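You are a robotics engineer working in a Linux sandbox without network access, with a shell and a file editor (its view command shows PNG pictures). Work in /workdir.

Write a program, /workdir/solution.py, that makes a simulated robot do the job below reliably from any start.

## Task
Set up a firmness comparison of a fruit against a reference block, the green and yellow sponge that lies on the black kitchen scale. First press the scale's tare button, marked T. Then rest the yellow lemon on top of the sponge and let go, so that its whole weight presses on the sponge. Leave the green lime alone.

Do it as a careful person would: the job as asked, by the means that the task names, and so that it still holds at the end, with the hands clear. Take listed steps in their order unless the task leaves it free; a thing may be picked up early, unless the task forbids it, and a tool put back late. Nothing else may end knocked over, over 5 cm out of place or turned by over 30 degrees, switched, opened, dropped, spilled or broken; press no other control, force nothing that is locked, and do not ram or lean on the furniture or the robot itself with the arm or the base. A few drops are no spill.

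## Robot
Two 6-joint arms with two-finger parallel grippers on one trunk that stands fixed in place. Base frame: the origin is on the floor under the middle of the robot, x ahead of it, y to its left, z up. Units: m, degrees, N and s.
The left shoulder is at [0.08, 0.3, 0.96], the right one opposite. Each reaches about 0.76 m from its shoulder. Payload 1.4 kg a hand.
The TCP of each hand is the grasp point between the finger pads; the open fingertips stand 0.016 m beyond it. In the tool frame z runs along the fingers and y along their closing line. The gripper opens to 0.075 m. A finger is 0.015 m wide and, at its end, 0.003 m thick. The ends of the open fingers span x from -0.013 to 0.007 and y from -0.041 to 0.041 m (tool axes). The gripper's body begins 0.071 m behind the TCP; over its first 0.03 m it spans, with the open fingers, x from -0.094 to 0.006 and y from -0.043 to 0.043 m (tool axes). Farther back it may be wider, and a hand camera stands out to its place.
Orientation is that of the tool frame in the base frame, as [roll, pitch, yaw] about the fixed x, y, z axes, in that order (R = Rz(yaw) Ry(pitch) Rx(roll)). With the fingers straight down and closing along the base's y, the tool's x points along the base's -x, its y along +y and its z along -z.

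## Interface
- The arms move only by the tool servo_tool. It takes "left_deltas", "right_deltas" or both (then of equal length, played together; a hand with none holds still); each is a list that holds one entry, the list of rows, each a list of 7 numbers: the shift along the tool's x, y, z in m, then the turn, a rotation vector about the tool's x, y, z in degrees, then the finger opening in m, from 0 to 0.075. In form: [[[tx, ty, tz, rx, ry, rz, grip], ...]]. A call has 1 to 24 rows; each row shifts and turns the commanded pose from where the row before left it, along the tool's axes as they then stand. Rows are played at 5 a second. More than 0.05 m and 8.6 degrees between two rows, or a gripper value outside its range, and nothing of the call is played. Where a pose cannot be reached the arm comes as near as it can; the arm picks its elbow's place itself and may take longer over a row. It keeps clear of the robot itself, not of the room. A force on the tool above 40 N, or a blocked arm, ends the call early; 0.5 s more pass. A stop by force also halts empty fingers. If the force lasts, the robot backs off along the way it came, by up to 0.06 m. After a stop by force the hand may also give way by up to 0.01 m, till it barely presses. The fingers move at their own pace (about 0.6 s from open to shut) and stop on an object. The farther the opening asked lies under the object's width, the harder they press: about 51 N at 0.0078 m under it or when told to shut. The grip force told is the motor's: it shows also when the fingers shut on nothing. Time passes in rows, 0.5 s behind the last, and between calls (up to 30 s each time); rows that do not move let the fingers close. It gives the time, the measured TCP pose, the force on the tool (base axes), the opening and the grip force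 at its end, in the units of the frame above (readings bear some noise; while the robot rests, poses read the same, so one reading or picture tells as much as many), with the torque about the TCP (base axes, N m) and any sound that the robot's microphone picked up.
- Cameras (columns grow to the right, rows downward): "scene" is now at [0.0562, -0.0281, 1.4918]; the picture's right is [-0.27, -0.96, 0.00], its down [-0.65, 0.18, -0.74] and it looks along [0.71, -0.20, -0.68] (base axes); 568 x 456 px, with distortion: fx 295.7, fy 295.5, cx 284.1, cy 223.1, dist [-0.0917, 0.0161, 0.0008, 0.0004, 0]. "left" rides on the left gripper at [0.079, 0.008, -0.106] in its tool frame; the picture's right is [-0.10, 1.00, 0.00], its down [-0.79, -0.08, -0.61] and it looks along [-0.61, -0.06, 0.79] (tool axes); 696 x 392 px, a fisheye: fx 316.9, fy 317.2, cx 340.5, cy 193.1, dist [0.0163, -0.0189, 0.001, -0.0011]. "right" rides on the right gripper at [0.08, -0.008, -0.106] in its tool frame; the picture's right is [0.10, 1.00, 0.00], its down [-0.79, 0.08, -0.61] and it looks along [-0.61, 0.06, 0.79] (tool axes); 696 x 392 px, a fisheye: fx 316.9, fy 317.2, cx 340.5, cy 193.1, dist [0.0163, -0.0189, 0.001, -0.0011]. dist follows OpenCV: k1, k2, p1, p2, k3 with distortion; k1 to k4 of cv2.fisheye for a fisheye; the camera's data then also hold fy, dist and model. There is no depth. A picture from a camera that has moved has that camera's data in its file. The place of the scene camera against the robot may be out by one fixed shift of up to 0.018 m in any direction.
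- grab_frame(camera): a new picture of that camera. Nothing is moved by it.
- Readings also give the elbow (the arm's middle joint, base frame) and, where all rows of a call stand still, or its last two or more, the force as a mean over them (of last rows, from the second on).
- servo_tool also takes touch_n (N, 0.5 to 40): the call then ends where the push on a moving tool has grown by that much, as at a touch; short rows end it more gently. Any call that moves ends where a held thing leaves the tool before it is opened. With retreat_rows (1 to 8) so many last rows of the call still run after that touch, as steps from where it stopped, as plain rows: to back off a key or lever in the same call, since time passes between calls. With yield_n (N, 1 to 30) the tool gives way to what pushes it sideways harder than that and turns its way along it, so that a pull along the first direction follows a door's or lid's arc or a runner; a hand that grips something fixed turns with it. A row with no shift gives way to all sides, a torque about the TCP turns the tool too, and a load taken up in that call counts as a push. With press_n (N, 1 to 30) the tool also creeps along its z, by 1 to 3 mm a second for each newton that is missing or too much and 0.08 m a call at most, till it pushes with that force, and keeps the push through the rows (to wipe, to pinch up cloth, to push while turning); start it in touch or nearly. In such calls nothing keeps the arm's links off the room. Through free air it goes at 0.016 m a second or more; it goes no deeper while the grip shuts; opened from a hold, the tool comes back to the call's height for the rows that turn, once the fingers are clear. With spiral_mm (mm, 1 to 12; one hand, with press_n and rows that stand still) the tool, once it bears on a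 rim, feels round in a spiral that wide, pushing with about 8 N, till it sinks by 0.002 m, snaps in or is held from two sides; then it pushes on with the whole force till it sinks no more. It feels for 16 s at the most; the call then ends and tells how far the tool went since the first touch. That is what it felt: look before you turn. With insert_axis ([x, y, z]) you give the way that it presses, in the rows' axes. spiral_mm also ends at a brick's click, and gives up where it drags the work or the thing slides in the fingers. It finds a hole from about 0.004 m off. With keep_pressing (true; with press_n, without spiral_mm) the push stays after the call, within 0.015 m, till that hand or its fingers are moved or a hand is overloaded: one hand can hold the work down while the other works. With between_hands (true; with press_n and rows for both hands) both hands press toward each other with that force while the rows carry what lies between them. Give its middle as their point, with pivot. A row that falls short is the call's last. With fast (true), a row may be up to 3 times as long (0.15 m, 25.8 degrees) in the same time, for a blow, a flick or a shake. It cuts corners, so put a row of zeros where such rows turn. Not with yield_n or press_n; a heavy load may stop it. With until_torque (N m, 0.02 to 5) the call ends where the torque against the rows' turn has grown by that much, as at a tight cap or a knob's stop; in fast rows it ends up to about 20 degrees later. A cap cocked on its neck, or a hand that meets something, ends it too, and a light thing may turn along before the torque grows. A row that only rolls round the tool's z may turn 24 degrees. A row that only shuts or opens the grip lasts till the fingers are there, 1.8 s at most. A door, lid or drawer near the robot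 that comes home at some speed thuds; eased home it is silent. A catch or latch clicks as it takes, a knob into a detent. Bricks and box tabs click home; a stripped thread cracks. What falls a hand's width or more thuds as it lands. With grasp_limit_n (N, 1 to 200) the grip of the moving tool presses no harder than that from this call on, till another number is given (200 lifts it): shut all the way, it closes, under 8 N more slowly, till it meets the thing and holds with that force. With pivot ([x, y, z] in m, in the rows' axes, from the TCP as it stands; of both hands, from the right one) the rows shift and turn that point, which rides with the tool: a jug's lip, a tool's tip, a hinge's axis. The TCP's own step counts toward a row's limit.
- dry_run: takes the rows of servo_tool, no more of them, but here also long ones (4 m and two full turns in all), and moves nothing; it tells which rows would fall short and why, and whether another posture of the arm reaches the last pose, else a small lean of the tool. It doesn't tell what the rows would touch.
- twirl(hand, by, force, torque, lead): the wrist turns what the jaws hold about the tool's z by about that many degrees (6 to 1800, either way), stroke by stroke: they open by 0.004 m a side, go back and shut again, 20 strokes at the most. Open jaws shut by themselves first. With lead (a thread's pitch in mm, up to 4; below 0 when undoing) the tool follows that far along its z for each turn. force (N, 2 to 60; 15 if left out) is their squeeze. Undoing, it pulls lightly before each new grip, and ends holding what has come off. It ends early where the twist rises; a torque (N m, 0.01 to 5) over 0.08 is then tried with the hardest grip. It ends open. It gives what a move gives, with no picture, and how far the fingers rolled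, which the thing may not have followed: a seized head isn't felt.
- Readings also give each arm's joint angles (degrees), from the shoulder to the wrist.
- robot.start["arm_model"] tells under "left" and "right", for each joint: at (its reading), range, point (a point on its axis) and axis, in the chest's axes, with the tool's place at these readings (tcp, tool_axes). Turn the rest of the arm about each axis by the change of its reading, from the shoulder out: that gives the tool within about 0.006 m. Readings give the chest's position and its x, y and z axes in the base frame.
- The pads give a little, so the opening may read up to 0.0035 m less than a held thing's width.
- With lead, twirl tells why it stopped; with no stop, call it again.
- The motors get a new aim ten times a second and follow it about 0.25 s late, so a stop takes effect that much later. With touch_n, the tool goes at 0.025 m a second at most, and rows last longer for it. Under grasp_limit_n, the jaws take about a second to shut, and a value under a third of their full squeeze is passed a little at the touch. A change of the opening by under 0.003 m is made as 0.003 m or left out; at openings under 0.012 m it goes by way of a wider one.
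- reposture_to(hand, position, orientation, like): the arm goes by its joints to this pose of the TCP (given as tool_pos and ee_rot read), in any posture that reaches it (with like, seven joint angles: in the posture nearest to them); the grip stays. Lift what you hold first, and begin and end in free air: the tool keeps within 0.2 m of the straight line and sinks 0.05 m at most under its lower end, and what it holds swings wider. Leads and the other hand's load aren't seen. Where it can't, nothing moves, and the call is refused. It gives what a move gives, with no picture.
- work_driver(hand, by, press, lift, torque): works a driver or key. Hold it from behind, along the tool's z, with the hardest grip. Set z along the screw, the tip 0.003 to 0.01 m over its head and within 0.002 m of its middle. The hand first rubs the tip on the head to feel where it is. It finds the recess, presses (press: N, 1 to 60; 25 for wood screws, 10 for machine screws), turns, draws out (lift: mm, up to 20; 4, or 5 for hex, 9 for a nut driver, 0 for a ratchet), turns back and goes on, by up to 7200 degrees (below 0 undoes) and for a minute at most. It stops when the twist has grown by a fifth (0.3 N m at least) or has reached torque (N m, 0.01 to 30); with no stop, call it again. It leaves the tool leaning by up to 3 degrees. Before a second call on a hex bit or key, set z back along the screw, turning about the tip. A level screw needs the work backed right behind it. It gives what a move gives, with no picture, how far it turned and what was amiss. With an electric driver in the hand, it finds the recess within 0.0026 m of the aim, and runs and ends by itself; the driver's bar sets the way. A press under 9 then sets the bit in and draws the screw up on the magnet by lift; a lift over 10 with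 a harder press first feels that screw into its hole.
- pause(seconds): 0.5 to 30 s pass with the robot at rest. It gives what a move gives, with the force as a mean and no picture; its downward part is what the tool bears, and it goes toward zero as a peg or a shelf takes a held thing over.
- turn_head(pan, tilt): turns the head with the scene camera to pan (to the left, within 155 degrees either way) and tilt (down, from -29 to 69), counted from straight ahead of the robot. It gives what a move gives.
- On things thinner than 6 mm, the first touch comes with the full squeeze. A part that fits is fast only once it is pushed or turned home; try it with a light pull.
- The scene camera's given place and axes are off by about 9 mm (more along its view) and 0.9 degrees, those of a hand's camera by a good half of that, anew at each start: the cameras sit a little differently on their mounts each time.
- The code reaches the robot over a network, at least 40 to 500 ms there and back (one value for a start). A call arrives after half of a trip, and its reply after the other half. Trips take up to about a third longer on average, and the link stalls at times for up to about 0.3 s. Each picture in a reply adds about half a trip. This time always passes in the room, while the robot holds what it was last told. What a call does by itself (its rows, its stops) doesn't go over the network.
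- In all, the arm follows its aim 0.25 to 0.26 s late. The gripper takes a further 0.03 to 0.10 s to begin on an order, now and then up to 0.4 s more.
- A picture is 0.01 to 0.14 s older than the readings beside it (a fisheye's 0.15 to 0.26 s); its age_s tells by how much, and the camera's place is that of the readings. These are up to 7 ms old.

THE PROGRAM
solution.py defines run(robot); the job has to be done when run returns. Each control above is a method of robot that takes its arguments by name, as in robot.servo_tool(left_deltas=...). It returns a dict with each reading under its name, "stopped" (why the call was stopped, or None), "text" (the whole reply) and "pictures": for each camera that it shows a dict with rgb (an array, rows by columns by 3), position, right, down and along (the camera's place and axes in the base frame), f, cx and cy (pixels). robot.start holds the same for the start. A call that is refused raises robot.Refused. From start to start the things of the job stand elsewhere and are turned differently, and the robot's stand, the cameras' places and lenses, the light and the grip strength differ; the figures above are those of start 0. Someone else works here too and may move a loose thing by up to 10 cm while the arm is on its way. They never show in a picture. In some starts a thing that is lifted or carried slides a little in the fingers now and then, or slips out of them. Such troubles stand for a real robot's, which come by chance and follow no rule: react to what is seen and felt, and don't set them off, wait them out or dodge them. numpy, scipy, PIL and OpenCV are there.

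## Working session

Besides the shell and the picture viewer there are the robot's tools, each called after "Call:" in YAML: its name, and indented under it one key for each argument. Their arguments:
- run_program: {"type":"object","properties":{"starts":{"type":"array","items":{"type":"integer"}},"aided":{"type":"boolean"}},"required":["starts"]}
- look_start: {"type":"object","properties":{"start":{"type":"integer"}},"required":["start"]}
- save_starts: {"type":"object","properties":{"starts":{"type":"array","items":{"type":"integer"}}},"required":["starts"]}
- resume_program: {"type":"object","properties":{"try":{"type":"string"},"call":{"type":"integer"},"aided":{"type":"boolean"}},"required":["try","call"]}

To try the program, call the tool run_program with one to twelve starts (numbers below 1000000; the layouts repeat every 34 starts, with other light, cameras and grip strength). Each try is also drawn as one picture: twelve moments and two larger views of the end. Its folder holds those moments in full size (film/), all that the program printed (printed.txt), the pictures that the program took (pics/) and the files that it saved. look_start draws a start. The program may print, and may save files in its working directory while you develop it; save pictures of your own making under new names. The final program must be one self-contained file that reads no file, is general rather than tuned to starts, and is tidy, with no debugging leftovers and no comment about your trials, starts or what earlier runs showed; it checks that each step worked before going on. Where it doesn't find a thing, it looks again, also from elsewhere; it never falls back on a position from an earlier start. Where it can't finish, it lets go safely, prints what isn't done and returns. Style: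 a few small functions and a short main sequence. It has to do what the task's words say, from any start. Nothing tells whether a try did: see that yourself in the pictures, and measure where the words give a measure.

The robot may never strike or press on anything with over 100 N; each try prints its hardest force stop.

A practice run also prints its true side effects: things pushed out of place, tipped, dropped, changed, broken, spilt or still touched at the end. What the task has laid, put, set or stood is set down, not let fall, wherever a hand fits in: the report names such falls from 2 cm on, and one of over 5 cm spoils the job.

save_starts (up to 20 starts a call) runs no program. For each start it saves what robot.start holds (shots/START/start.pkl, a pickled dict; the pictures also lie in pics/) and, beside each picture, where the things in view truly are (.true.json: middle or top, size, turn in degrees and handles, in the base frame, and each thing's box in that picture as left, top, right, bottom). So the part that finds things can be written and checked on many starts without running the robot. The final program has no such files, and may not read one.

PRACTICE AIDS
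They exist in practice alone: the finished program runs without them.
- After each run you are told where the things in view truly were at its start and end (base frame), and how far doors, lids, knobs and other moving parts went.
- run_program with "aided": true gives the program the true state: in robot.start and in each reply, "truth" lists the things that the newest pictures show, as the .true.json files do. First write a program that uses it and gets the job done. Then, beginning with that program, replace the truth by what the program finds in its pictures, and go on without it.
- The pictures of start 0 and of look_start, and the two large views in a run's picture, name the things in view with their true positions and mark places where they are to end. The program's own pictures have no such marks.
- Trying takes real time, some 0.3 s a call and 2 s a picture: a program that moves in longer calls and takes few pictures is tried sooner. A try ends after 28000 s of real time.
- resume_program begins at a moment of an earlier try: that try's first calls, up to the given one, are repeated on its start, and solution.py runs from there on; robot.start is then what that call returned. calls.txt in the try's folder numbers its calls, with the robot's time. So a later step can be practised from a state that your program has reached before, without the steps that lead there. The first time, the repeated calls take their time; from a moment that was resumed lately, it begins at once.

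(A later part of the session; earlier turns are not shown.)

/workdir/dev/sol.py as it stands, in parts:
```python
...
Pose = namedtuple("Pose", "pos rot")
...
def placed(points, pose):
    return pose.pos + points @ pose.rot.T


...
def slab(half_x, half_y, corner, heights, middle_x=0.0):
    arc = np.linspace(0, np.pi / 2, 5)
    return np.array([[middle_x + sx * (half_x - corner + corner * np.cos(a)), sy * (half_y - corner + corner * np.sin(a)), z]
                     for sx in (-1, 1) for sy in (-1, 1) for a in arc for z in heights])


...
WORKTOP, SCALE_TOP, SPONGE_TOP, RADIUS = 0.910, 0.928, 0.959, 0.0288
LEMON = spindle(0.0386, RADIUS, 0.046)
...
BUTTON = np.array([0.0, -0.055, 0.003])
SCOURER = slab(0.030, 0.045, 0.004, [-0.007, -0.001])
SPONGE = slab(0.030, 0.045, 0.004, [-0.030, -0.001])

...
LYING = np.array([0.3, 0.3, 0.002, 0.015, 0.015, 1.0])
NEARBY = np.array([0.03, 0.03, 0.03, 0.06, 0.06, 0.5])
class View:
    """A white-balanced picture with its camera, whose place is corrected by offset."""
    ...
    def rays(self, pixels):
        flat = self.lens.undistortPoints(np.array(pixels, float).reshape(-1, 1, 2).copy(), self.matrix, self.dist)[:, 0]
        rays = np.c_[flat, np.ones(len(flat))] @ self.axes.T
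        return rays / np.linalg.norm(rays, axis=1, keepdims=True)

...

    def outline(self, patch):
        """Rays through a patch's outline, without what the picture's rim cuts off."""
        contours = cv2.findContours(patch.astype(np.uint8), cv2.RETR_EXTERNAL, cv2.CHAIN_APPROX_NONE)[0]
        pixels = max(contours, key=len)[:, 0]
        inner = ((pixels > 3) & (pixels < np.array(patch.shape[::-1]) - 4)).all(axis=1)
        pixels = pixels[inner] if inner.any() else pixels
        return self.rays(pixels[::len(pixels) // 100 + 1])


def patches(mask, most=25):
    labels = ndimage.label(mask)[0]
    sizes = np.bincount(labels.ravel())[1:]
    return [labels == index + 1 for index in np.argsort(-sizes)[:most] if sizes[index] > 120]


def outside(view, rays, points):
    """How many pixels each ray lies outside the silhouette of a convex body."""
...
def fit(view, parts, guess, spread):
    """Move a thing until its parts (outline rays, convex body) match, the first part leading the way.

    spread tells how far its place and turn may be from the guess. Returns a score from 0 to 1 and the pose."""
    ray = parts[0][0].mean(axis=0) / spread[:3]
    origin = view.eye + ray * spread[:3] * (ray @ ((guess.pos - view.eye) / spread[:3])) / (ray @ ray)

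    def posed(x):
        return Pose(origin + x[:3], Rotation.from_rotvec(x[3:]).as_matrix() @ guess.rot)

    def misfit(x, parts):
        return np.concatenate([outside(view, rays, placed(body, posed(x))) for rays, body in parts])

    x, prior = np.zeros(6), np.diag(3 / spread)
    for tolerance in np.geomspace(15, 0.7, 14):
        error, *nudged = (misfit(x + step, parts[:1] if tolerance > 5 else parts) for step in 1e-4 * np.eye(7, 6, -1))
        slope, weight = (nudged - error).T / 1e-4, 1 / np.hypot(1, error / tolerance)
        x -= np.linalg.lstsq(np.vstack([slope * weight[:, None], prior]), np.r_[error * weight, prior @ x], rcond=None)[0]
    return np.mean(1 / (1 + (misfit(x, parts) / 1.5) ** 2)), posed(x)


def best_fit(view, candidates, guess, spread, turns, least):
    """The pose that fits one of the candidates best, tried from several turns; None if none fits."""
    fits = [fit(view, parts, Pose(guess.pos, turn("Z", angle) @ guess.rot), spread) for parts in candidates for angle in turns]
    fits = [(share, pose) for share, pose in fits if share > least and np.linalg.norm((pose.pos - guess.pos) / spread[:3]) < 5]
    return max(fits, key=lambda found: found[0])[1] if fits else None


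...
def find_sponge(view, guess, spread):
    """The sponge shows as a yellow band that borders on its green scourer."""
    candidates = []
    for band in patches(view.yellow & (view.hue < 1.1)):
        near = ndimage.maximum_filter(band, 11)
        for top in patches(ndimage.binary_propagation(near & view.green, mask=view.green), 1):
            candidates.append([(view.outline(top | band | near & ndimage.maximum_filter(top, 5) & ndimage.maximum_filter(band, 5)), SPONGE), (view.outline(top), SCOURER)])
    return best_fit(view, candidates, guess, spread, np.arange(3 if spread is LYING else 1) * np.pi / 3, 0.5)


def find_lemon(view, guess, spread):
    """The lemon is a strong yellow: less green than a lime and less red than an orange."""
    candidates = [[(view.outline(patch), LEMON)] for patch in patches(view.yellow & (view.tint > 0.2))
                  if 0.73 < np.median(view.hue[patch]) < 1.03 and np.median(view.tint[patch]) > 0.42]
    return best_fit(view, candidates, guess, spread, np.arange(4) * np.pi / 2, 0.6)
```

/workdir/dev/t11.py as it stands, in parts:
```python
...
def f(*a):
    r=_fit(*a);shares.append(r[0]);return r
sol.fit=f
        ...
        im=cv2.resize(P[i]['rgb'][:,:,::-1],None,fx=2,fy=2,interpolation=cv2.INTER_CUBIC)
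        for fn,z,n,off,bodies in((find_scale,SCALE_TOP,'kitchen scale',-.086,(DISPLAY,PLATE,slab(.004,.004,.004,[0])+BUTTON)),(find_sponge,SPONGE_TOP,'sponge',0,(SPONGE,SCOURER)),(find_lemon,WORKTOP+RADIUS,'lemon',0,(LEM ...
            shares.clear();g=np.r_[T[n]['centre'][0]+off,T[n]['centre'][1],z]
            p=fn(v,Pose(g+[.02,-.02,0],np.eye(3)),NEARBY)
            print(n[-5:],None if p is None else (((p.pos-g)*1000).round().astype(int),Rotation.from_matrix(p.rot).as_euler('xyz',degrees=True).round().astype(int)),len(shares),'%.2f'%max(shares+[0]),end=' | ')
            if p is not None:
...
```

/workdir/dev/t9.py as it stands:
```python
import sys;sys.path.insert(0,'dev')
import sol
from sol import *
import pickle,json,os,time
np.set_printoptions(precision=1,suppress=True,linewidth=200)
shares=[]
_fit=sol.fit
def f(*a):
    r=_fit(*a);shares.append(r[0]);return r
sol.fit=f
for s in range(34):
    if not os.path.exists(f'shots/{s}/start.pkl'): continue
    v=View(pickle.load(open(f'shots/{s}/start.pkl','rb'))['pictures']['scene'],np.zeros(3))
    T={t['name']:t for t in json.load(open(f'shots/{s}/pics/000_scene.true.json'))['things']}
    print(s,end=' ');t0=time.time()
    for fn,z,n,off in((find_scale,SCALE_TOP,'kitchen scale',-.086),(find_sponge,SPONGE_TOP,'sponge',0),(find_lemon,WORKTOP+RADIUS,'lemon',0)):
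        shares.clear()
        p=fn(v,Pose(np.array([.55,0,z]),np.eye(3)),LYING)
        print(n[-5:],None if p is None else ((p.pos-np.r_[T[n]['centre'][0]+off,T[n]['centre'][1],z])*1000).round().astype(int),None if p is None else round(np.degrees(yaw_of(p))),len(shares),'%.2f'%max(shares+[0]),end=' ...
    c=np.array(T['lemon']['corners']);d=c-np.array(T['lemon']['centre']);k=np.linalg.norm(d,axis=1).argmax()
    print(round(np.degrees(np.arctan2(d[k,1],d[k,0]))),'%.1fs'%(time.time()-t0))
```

View /workdir/dev/z.png

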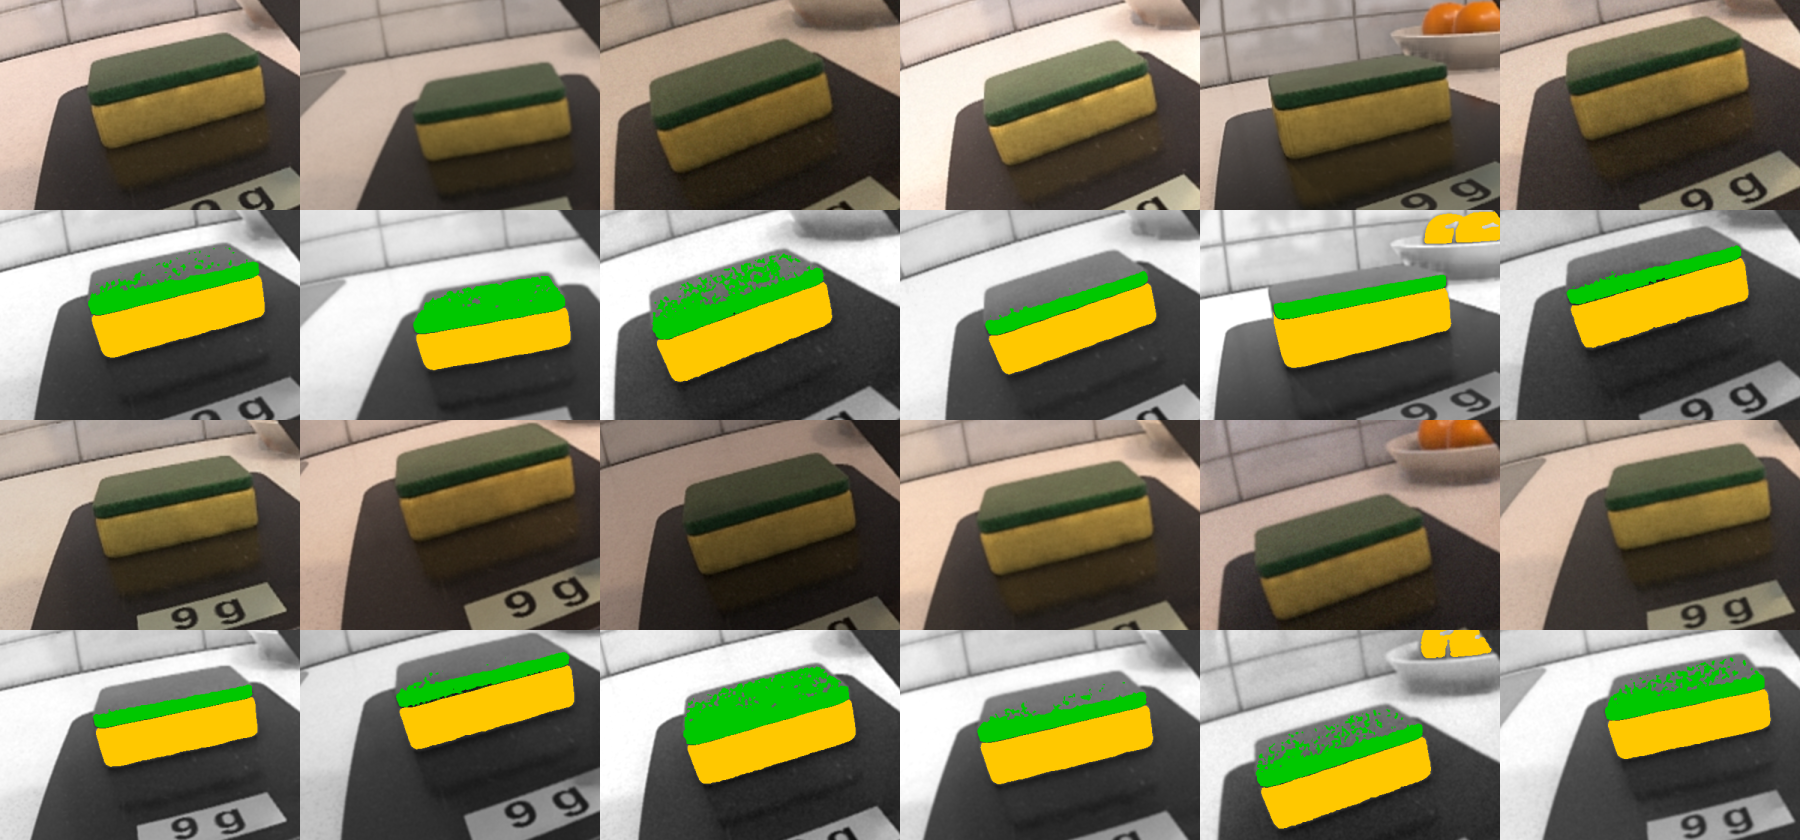

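```bash
cd /workdir && python - <<'EOF'
s=open('dev/sol.py').read()
s=s.replace('''    ray = parts[0][0].mean(axis=0) / spread[:3]
    origin = view.eye + ray * spread[:3] * (ray @ ((guess.pos - view.eye) / spread[:3])) / (ray @ ray)
''','''    ray, middle = parts[0][0].mean(axis=0), guess.rot @ parts[0][1].mean(axis=0)
    weighted = ray / spread[:3] ** 2
    origin = view.eye + ray * (weighted @ (guess.pos + middle - view.eye)) / (weighted @ ray) - middle
''')
s=s.replace("return np.mean(1 / (1 + (misfit(x, parts) / 1.5) ** 2)), posed(x)","return [np.mean(1 / (1 + (misfit(x, [part]) / 1.5) ** 2)) for part in parts], posed(x)")
s=s.replace("fits = [(share, pose) for share, pose in fits if share > least and","fits = [(sum(scores), pose) for scores, pose in fits if scores[0] > least and")
a=s.index("    for band in patches(view.yellow");b=s.index("def find_lemon")
s=s[:a]+'''    by_green = ndimage.maximum_filter(view.green, 9)
    for band in patches(view.yellow & (view.hue < 1.1)):
        parts = [(view.outline(band, ~by_green), FOAM), (view.outline(band, by_green), SCOURER)]
        if min(len(rays) for rays, _ in parts) > 20:
            candidates.append(parts)
    return best_fit(view, candidates, guess, spread, np.arange(4 if spread is LYING else 1) * np.pi / 4, 0.55)


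'''+s[b:]
s=s.replace("SPONGE = slab(0.030, 0.045, 0.004, [-0.030, -0.001])","FOAM = slab(0.030, 0.045, 0.004, [-0.030, -0.007])")
a=s.index("    def outline(self");b=s.index("def patches")
s=s[:a]+'''    def outline(self, patch, where=True):
        """Rays through a patch's outline, without what the picture's rim cuts off."""
        contours = cv2.findContours(patch.astype(np.uint8), cv2.RETR_EXTERNAL, cv2.CHAIN_APPROX_NONE)[0]
        pixels = max(contours, key=len)[:, 0]
        inner = np.pad((patch & where)[4:-4, 4:-4], 4)
        pixels = pixels[inner[pixels[:, 1], pixels[:, 0]]]
        return self.rays(pixels[::len(pixels) // 100 + 1]) if len(pixels) else np.empty((0, 3))


'''+s[b:]
s=s.replace("for parts in candidates for angle in turns]","for parts in candidates\n            if min(len(rays) for rays, _ in parts) > 20 for angle in turns]")
s=s.replace('''        parts = [(view.outline(band, ~by_green), FOAM), (view.outline(band, by_green), SCOURER)]
        if min(len(rays) for rays, _ in parts) > 20:
            candidates.append(parts)
''','''        candidates.append([(view.outline(band, ~by_green), FOAM), (view.outline(band, by_green), SCOURER)])
''')
open('dev/sol.py','w').write(s)
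for f in('dev/t9.py','dev/t11.py'):
    s=open(f).read().replace("shares.append(r[0])","shares.append(r[0])").replace("'%.2f'%max(shares+[0])","' '.join('%.2f'%x for x in max(shares+[[0]],key=sum))").replace("(SPONGE,SCOURER)","(FOAM,SCOURER)")
    open(f,'w').write(s)
EOF
python dev/t9.py | cut -c1-100;python dev/t11.py | sed 's/array//g; s/lemon.*//' | grep -v "^[0-9]* 3 "
```

```text
0 scale [-19 -17   0] 2 20 0.97 0.42 | ponge [-25 -18   0] 0 4 0.94 0.93 | lemon [-21 -12   0] -84 4
1 scale [16 -7  0] 0 20 0.93 0.88 | ponge [15 -9  0] -1 4 0.87 0.87 | lemon [ 13 -10   0] -83 4 0.91
2 scale [  1 -10   0] 0 16 0.85 0.91 | ponge [  1 -14   0] 0 4 0.82 0.81 | lemon [  5 -17   0] -17 4
3 scale [6 7 0] 1 20 0.96 0.51 | ponge [1 6 0] 0 4 0.90 0.84 | lemon [ 3 12  0] 64 4 0.95 | 67 0.6s
4 scale [22  6  0] 1 16 0.79 0.93 | ponge [19  5  0] 177 4 0.80 0.72 | lemon [19 -1  0] -176 4 0.96 
5 scale [20  5  0] 0 8 0.90 0.93 | ponge [19  4  0] 0 4 0.84 0.77 | lemon [21  2  0] -78 4 0.93 | -7
6 scale [ 3 -7 -1] 0 20 0.92 0.79 | ponge [ 0 -7  0] 0 4 0.82 0.75 | lemon [ 0 -9  0] 84 4 0.98 | 86
7 scale [ 2  8 -1] 1 20 0.96 0.72 | ponge [0 9 0] 1 4 0.87 0.84 | lemon [2 9 0] 130 4 0.98 | 133 0.6
8 scale [19 -5  0] 0 24 0.87 0.78 | ponge [17 -8  0] -1 4 0.85 0.85 | lemon [20 -8  0] 13 4 0.97 | 1
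9 scale [ 4 24  0] 1 28 0.88 0.92 | ponge [ 3 22  0] -1 4 0.83 0.77 | lemon [ 3 20  0] 35 4 0.97 | 3
10 scale [-2  6 -1] 0 20 0.94 0.90 | ponge [-3  2  0] -1 4 0.74 0.90 | lemon [-5  2  0] -84 4 0.94 |
11 scale [15  1  0] 0 20 0.92 0.79 | ponge [12 -2  0] -1 4 0.88 0.84 | lemon [5 1 0] -121 4 0.98 | -
12 scale [26 30  1] 1 12 0.86 0.84 | ponge [29 29  0] 0 4 0.85 0.90 | lemon [23 17  0] -105 4 0.80 |
13 scale [-3  8 -1] 1 24 0.97 0.82 | ponge [-4  8  0] 0 4 0.85 0.94 | lemon [-2  7  0] 138 4 0.98 | 
14 scale [18 -1  0] 0 12 0.92 0.95 | ponge [18 -4  0] 0 4 0.82 0.82 | lemon [16 -9  0] -28 4 0.95 | 
15 scale [14  2  0] 0 12 0.92 0.90 | ponge [13  1  0] 0 4 0.83 0.83 | lemon [ 9 -3  0] 110 4 0.96 | 
16 scale [ 8 20  0] 1 12 0.89 0.95 | ponge [ 7 21  0] 1 4 0.85 0.84 | lemon [10 15  0] -169 4 0.95 |
17 scale [-9 14  0] 0 20 0.91 0.93 | ponge [-9 11  0] -2 4 0.86 0.82 | lemon [-12   9   0] 131 4 0.9
18 scale [ 2 14  0] 0 12 0.94 0.91 | ponge [ 1 11  0] 0 4 0.89 0.85 | lemon [-2  8  0] -38 4 0.90 | 
19 scale [16 -5  0] 0 20 0.94 0.93 | ponge [17 -5  0] 1 4 0.90 0.90 | lemon [ 15 -10   0] 122 4 0.94
20 scale [ 9 -8 -1] -1 20 0.96 0.88 | ponge [  9 -10   0] 0 4 0.83 0.94 | lemon [  7 -10   0] 9 4 0.
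22 scale [  7 -11  -1] -1 20 0.87 0.89 | ponge [  6 -14   0] -1 4 0.70 0.93 | lemon [  0 -17   0] -1
23 scale [6 0 0] 0 20 0.93 0.90 | ponge [ 5 -3  0] 0 4 0.90 0.92 | lemon [ 7 -7  0] -113 4 0.87 | -1
24 scale [16  5 -1] 1 12 0.94 0.81 | ponge [14  5  0] 2 4 0.93 0.90 | lemon [17  2  0] 177 4 0.98 | 
25 scale [ 9 -8 -1] 0 8 0.91 0.75 | ponge [ 8 -8  0] 1 4 0.86 0.84 | lemon [11 -9  0] -60 4 0.98 | -
26 scale [-8  1 -1] -1 28 0.96 0.77 | ponge [-10   0   0] -1 4 0.89 0.90 | lemon [-12   1   0] -98 4
27 scale [ 15 -23   0] -1 20 0.86 0.89 | ponge [ 14 -25   0] 0 4 0.80 0.78 | lemon [ 11 -33   0] -14
28 scale [ 5 10 -1] 0 20 0.89 0.71 | ponge [4 8 0] 179 4 0.81 0.95 | lemon [4 9 0] -159 4 0.98 | -15
29 scale [25 -4  0] -1 16 0.95 0.92 | ponge [25 -6  0] 0 4 0.89 0.90 | lemon [23 -7  0] -91 4 0.93 |
30 scale [28  8  0] 0 20 0.85 0.91 | ponge [29  6  0] 1 4 0.86 0.89 | lemon [21  1  0] 164 4 0.83 | 
31 scale [-10  -9  -1] -1 20 0.90 0.75 | ponge [-13 -11   0] 0 4 0.81 0.76 | lemon [-14  -8   0] -73
32 scale [12 -4  0] 0 20 0.95 0.88 | ponge [12 -3  0] 2 4 0.83 0.94 | lemon [16 -8  0] 130 4 0.95 | 
33 scale [-3 -2  0] 0 20 0.96 0.87 | ponge [-5 -5  0] 0 4 0.89 0.83 | lemon [-4 -5  0] 81 4 0.95 | 8
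0 4 scale (([ 2, -6,  5]), ([-2, -3, -3])) 5 0.95 0.20 | ponge (([-11,  -7,  15]), ([ 1, -5,  4])) 1 0.77 0.96 | 
0 7 scale (([11,  9, -1]), ([ 0,  1, -2])) 4 0.78 0.43 | ponge (([ 0, -5,  6]), ([ 1,  0, -4])) 1 0.97 0.97 | 
17 4 scale (([  9,   6, -17]), ([ 1,  5, -3])) 2 0.81 0.71 | ponge (([ -3,  -1, -16]), ([ 0,  1, -5])) 1 0.95 0.97 | 
17 7 scale (([  6,  -9, -14]), ([-2,  1,  2])) 3 0.71 0.48 | ponge (([ -6, -16,  -6]), ([-2,  0,  1])) 1 0.97 0.97 | 
22 4 scale (([3, 2, 3]), ([-1,  2,  0])) 6 0.69 0.53 | ponge (([-7,  4,  8]), ([-1, -1, -1])) 1 0.95 0.95 | 
22 7 scale (([3, 9, 3]), ([ 1, -1, -1])) 3 0.90 0.09 | ponge (([-5,  0, 10]), ([ 0, -1, -2])) 1 0.96 0.98 | 
24 4 scale (([ 1, -3, -3]), ([-2,  2,  2])) 3 0.68 0.53 | ponge (([-10,   3,   2]), ([-2, -2,  2])) 1 0.95 0.95 | 
24 7 scale (([11, 14,  2]), ([3, 2, 3])) 5 0.62 0.34 | ponge (([ 0,  3, 13]), ([ 2, -1, -1])) 1 0.96 0.97 | 
26 4 scale (([  3, -10,   8]), ([ 0, -2,  0])) 2 0.87 0.54 | ponge (([  3, -10,   7]), ([ 1, 12,  5])) 1 0.89 0.94 | 
26 7 scale (([ 6, 10,  9]), ([ 3, -1, -3])) 4 0.77 0.65 | ponge (([-6, -5, 18]), ([ 2,  0, -4])) 1 0.97 0.97 | 
27 4 scale (([ 3, -4,  9]), ([-2, -3, -1])) 5 0.90 0.22 | ponge (([-7, -3, 18]), ([-2, -5, -3])) 1 0.85 0.95 | 
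27 7 scale (([ 6, 14, 16]), ([4, 2, 0])) 4 0.62 0.38 | ponge (([-6, -2, 23]), ([ 3,  1, -4])) 1 0.93 0.95 | 
3 4 scale (([13, -1,  3]), ([ 1,  1, -3])) 3 0.82 0.75 | ponge (([ 2, -7, 10]), ([ 0, -3, -5])) 1 0.93 0.97 | 
3 7 scale (([12, 12,  6]), ([ 2,  2, -3])) 3 0.65 0.43 | ponge (([ 1, -5, 11]), ([ 2,  1, -5])) 1 0.97 0.97 | 
31 4 scale (([  2, -14,  12]), ([-2, -4, -1])) 2 0.83 0.23 | ponge (([-11, -12,  25]), ([ 0, -6,  5])) 1 0.67 0.93 | 
31 7 scale (([8, 8, 9]), ([ 0, -2, -1])) 3 0.67 0.41 | ponge (([-5, -5, 21]), ([ 0, -2, -3])) 1 0.95 0.95 | 
33 4 scale (([ 2, -2, -4]), ([0, 0, 1])) 3 0.89 0.24 | ponge (([-9,  2,  3]), ([-1, -2,  1])) 1 0.94 0.95 | 
33 7 scale (([14,  0, -6]), ([-1,  1,  1])) 4 0.66 0.38 | ponge (([  0, -14,   6]), ([-1,  1, -2])) 1 0.93 0.93 | 
5 4 scale (([2, 5, 1]), ([ 0,  0, -1])) 3 0.76 0.71 | ponge (([-10,   3,   9]), ([-1, -3, -2])) 1 0.93 0.96 | 
5 7 scale (([ 9, 18,  9]), ([ 0, -3,  5])) 3 0.69 0.36 | ponge (([-6, 14, 25]), ([ 0, -3,  3])) 1 0.96 0.93 | 
7 4 scale (([ 15, -34, -24]), ([5, 2, 3])) 2 0.52 0.21 | ponge (([-6,  8, -8]), ([ 0,  1, -2])) 1 0.94 0.97 | 
7 7 scale (([13, 10, 13]), ([ 1, -3,  0])) 3 0.83 0.14 | ponge (([ 4,  4, 24]), ([ 0, -3, -2])) 1 0.96 0.95 | 
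9 4 scale (([ 9, -1, -1]), ([1, 1, 0])) 3 0.70 0.34 | ponge (([-3, -2,  5]), ([ 0, -1, -2])) 1 0.95 0.96 | 
9 7 scale (([ 1,  6, -4]), ([2, 3, 0])) 3 0.70 0.38 | ponge (([-11,  -9,   0]), ([ 1,  3, -2])) 1 0.91 0.95 | 
```

```bash
cd /workdir && cat > dev/t13.py <<'EOF'
import sys;sys.path.insert(0,'dev')
import sol
from sol import *
import pickle,glob
np.set_printoptions(precision=4,suppress=True,linewidth=200)
rec=[]
_fit=sol.fit
def f(view,parts,g,s):
    r=_fit(view,parts,g,s);rec.append((sum(r[0]),parts));return r
sol.fit=f
D=[]
for fn_ in sorted(glob.glob('runs/004*/log.pkl')):
    L=pickle.load(open(fn_,'rb'));T={}
    for n,k,r in L:
        for t in r.get('truth',[]): T[t['name']]=t
    P=[list(r['pictures'].values())[0] for n,k,r in L[1:] if r['pictures']]
    for i in (4,7):
        v=View(P[i],np.zeros(3));d={}
        for fn,z,n,off in((find_scale,SCALE_TOP,'kitchen scale',-.086),(find_sponge,SPONGE_TOP,'sponge',0),(find_lemon,WORKTOP+RADIUS,'lemon',0)):
            rec.clear();g=np.r_[T[n]['centre'][0]+off,T[n]['centre'][1],z]
            p=fn(v,Pose(g,np.eye(3)),NEARBY)
            if p is not None: d[n]=(p,max(rec,key=lambda r:r[0])[1],g)
        if 'kitchen scale' in d and 'sponge' in d:
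            g=d['kitchen scale'][2];lab=v.grey>.45
            u=v.pixels(placed(BUTTON[None],d['kitchen scale'][0]))[0].astype(int)
            yy,xx=np.nonzero(lab[u[1]-16:u[1]+16,u[0]-24:u[0]+24])
            tray=v.rays([[ (xx.min()+xx.max())/2+u[0]-24,(yy.min()+yy.max())/2+u[1]-16]])[0] if 10<len(xx)<500 else None
            D.append((v,d,g,tray,np.array(T['kitchen scale tare button']['handles'][0])-g))
print(len(D))
names='dhx dhy dx dz corner zlo zhi phx phy shx shy sc sbot ssplit lscale'.split()
p0=np.array([.0116,.030,0,.0005,.02,-.009,0,.11,.085,.03,.045,.004,-.030,-.007,0])
sig=np.array([1,1,1,.3,5,5,1,.3,.3,.5,.5,3,.5,2,20])*1e-3
def res_view(x,p,k):
    v,d,g,tray,b=D[k];q=dict(zip(names,p));s=d['kitchen scale'][0]
    pose=Pose(s.pos+x[:3],Rotation.from_rotvec(x[3:]).as_matrix()@s.rot)
    parts=d['kitchen scale'][1];sp=d['sponge'][1];so=d['sponge'][2]-g
    r=[outside(v,parts[0][0],placed(slab(q['dhx'],q['dhy'],0,[q['dz']],q['dx']),pose)),
       outside(v,parts[1][0],placed(slab(q['phx'],q['phy'],q['corner'],[q['zlo'],q['zhi']],.086),pose)),
       outside(v,sp[0][0],placed(slab(q['shx'],q['shy'],q['sc'],[q['sbot'],q['ssplit']])+so,pose)),
       outside(v,sp[1][0],placed(slab(q['shx'],q['shy'],q['sc'],[q['ssplit'],0])+so,pose))]
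    if 'lemon' in d:
        lp=d['lemon'][0];r.append(outside(v,d['lemon'][1][0][0],placed((1+q['lscale'])*LEMON@lp.rot.T+d['lemon'][2]-g,pose)))
    return r,pose
def res(z):
    p=z[:len(p0)];return np.concatenate([np.concatenate(res_view(z[len(p0)+6*k:len(p0)+6*k+6],p,k)[0]) for k in range(len(D))]+[(p-p0)/sig])
z=np.r_[p0,np.zeros(6*len(D))];n=[sum(map(len,res_view(np.zeros(6),p0,k)[0])) for k in range(len(D))]
from scipy.sparse import lil_matrix
S=lil_matrix((sum(n)+len(p0),len(z)));S[:,:len(p0)]=1;o=0
for k in range(len(D)): S[o:o+n[k],len(p0)+6*k:len(p0)+6*k+6]=1;o+=n[k]
for fs in(4,1.5,.7):
    z=least_squares(res,z,loss='cauchy',f_scale=fs,jac_sparsity=S,x_scale=np.r_[sig,np.tile([.003]*3+[.02]*3,len(D))],diff_step=None,max_nfev=30).x
    print(dict(zip(names,(z[:len(p0)]*1000).round(2))))
for k in range(len(D)):
    r,pose=res_view(z[len(p0)+6*k:len(p0)+6*k+6],z[:len(p0)],k);v,d,g,tray,b=D[k]
    t=''
    if tray is not None:
        e=(v.eye-pose.pos)@pose.rot;ry=tray@pose.rot;t=(e+ry*(.003-e[2])/ry[2]-b)*1000
    print(k,[round(float(np.median(abs(x))),2) for x in r],((d['kitchen scale'][0].pos-pose.pos)*1000).round(1),((d['sponge'][0].pos-placed(d['sponge'][2]-g,pose))*1000).round(1),np.round(t,1) if len(t) else '',Rotation.from_matrix(pose.rot).as_euler('xyz',degrees=True).round(1))
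EOF
time python dev/t13.py | sed 's/np.float64//g'
```

```text
24
{'dhx': (12.13), 'dhy': (30.25), 'dx': (-0.81), 'dz': (0.55), 'corner': (20.83), 'zlo': (-7.62), 'zhi': (-1.26), 'phx': (109.96), 'phy': (84.92), 'shx': (29.83), 'shy': (45.97), 'sc': (-0.6), 'sbot': (-29.67), 'ssplit': (-5.99), 'lscale': (-17.37)}
{'dhx': (12.09), 'dhy': (30.17), 'dx': (-0.86), 'dz': (0.58), 'corner': (20.71), 'zlo': (-7.44), 'zhi': (-1.2), 'phx': (109.97), 'phy': (84.87), 'shx': (29.8), 'shy': (45.97), 'sc': (-0.62), 'sbot': (-29.65), 'ssplit': (-6.01), 'lscale': (-17.39)}
{'dhx': (12.06), 'dhy': (30.22), 'dx': (-0.84), 'dz': (0.58), 'corner': (20.33), 'zlo': (-6.09), 'zhi': (-1.17), 'phx': (109.98), 'phy': (84.83), 'shx': (29.78), 'shy': (45.95), 'sc': (-0.7), 'sbot': (-29.67), 'ssplit': (-6.02), 'lscale': (-15.9)}
0 [0.23, 42.5, 0.42, 0.27, 0.47] [ 0.2 -0.6 -0.7] [-12.    3.    5.8] [1.2 0.2 0. ] [-1.4 -2.2 -2.8]
1 [0.77, 3.32, 218.46, 166.39, 206.66] [-0.5  0.4 -0. ] [ 104.7 -138.1  -91.8]  [-2.8  5.  51.8]
2 [0.15, 1.2, 0.26, 0.16, 0.52] [ 0.5  0.1 -1.4] [-13.   -0.6   9.1] [0.5 0.8 0. ] [ 1.2  5.  -2.9]
3 [0.44, 0.64, 0.6, 0.46] [ 0.4  1.4 -1.4] [-11.5  -9.6   7.5]  [-2.   0.4  1.4]
4 [0.17, 1.13, 0.36, 0.16, 0.27] [ 0.6 -0.2 -1.2] [-9.9  1.1  6.5] [0.7 0.3 0. ] [-0.8  1.4  0.1]
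5 [0.17, 97.25, 0.36, 0.31] [-1.2 -0.6  0.9] [-9.  -6.9  7.4] [0.8 0.5 0. ] [ 0.9 -0.3 -1.2]
6 [0.2, 1.76, 0.57, 0.32, 0.49] [ 1.1 -0.4 -1.3] [-11.1   1.1   7.8] [ 1.5 -0.1  0. ] [-2.1  2.2  1.5]
7 [1.61, 4.96, 0.44, 0.66] [-1.   2.8 -2.4] [-13.2 -10.6  10. ] [-3.3  0.   0. ] [2.8 0.9 2.2]
8 [0.29, 7.22, 0.36, 0.19, 0.26] [ 0.1 -0.5 -0.7] [ 0.2  0.3 -5.5] [ 1.5 -0.8  0. ] [-0.  -1.8 -0.1]
9 [0.26, 0.49, 0.52, 0.19] [-0.2  0.5 -0.3] [-12.3  -6.5   8.3] [ 1.2 -0.7  0. ] [ 3.4 -0.3 -3.3]
10 [0.32, 37.08, 0.56, 0.26, 0.64] [-0.2 -0.3 -0.5] [-8.7  0.8  4.5] [ 0.6 -0.2  0. ] [-1.8 -2.6 -0.4]
11 [0.45, 2.65, 0.39, 0.64, 1.28] [ 0.7  1.9 -1.5] [-12.   -8.    8.1] [ 0.1 -0.1  0. ] [ 4.1  1.  -1.8]
12 [0.21, 1.7, 0.38, 0.16, 0.6] [ 0.3  0.  -1. ] [-10.6   0.6   5.9] [0.8 1.1 0. ] [ 0.5  0.1 -3.4]
13 [0.35, 1.62, 0.28, 0.28, 1.04] [ 0.8  1.9 -1.2] [-10.4  -7.    6.5] [1.2 0.  0. ] [ 2.8  1.5 -3.8]
14 [0.45, 32.4, 0.63, 0.45, 0.55] [ 0.1 -0.8 -0.8] [-11.1   2.5   4.9] [ 1.2 -0.2  0. ] [-2.3 -4.2 -1.5]
15 [0.48, 1.72, 0.32, 0.62] [ 0.6  1.6 -1.3] [-11.4  -7.7   6.5] [ 0.5 -0.4  0. ] [ 0.8 -2.6 -1.7]
16 [0.18, 24.31, 0.26, 0.15, 0.27] [ 0.1 -0.4 -0.8] [-10.6   0.5   6.3] [0.9 0.4 0. ] [-0.6 -0.1  1.1]
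17 [0.58, 2.16, 0.73, 1.08] [ 0.6  1.5 -1.6] [-14.1 -11.5  11.1] [ 0.  -0.3  0. ] [-0.3  0.5 -0.4]
18 [0.19, 1.08, 0.35, 0.18, 1.28] [ 1.  -0.  -1.4] [-10.6   0.3   5.8] [0.8 0.7 0. ] [-0.4 -0.5 -1.3]
19 [0.32, 1.64, 0.32, 0.57, 0.76] [ 2.1  3.3 -2.3] [-10.4  -8.1   5.5] [ 0.5 -0.4  0. ] [-0.1 -4.1  4.1]
20 [2.88, 14.32, 11.94, 12.25] [ 0.2 -0.9  2.1] [ 3.6 37.   2.8]  [ 6.3 10.4 -9.1]
21 [0.34, 96.9, 0.52, 0.44, 0.55] [-0.1  0.2 -0.2] [-7.7 -4.7  5.3] [1.1 0.4 0. ] [ 0.8 -3.  -0.8]
22 [0.16, 3.71, 0.3, 0.19, 0.37] [ 1.  -0.  -1.1] [-11.3  -0.2   6.3] [0.8 0.6 0. ] [ 0.4  0.5 -0.2]
23 [0.62, 2.27, 1.03, 0.63, 0.39] [-0.4  0.9 -0.8] [-13.5 -12.4   9.2] [-0.2 -0.3  0. ] [ 2.3  3.2 -0.5]
real	0m59.566s
user	1m4.270s
sys	0m0.897s
```

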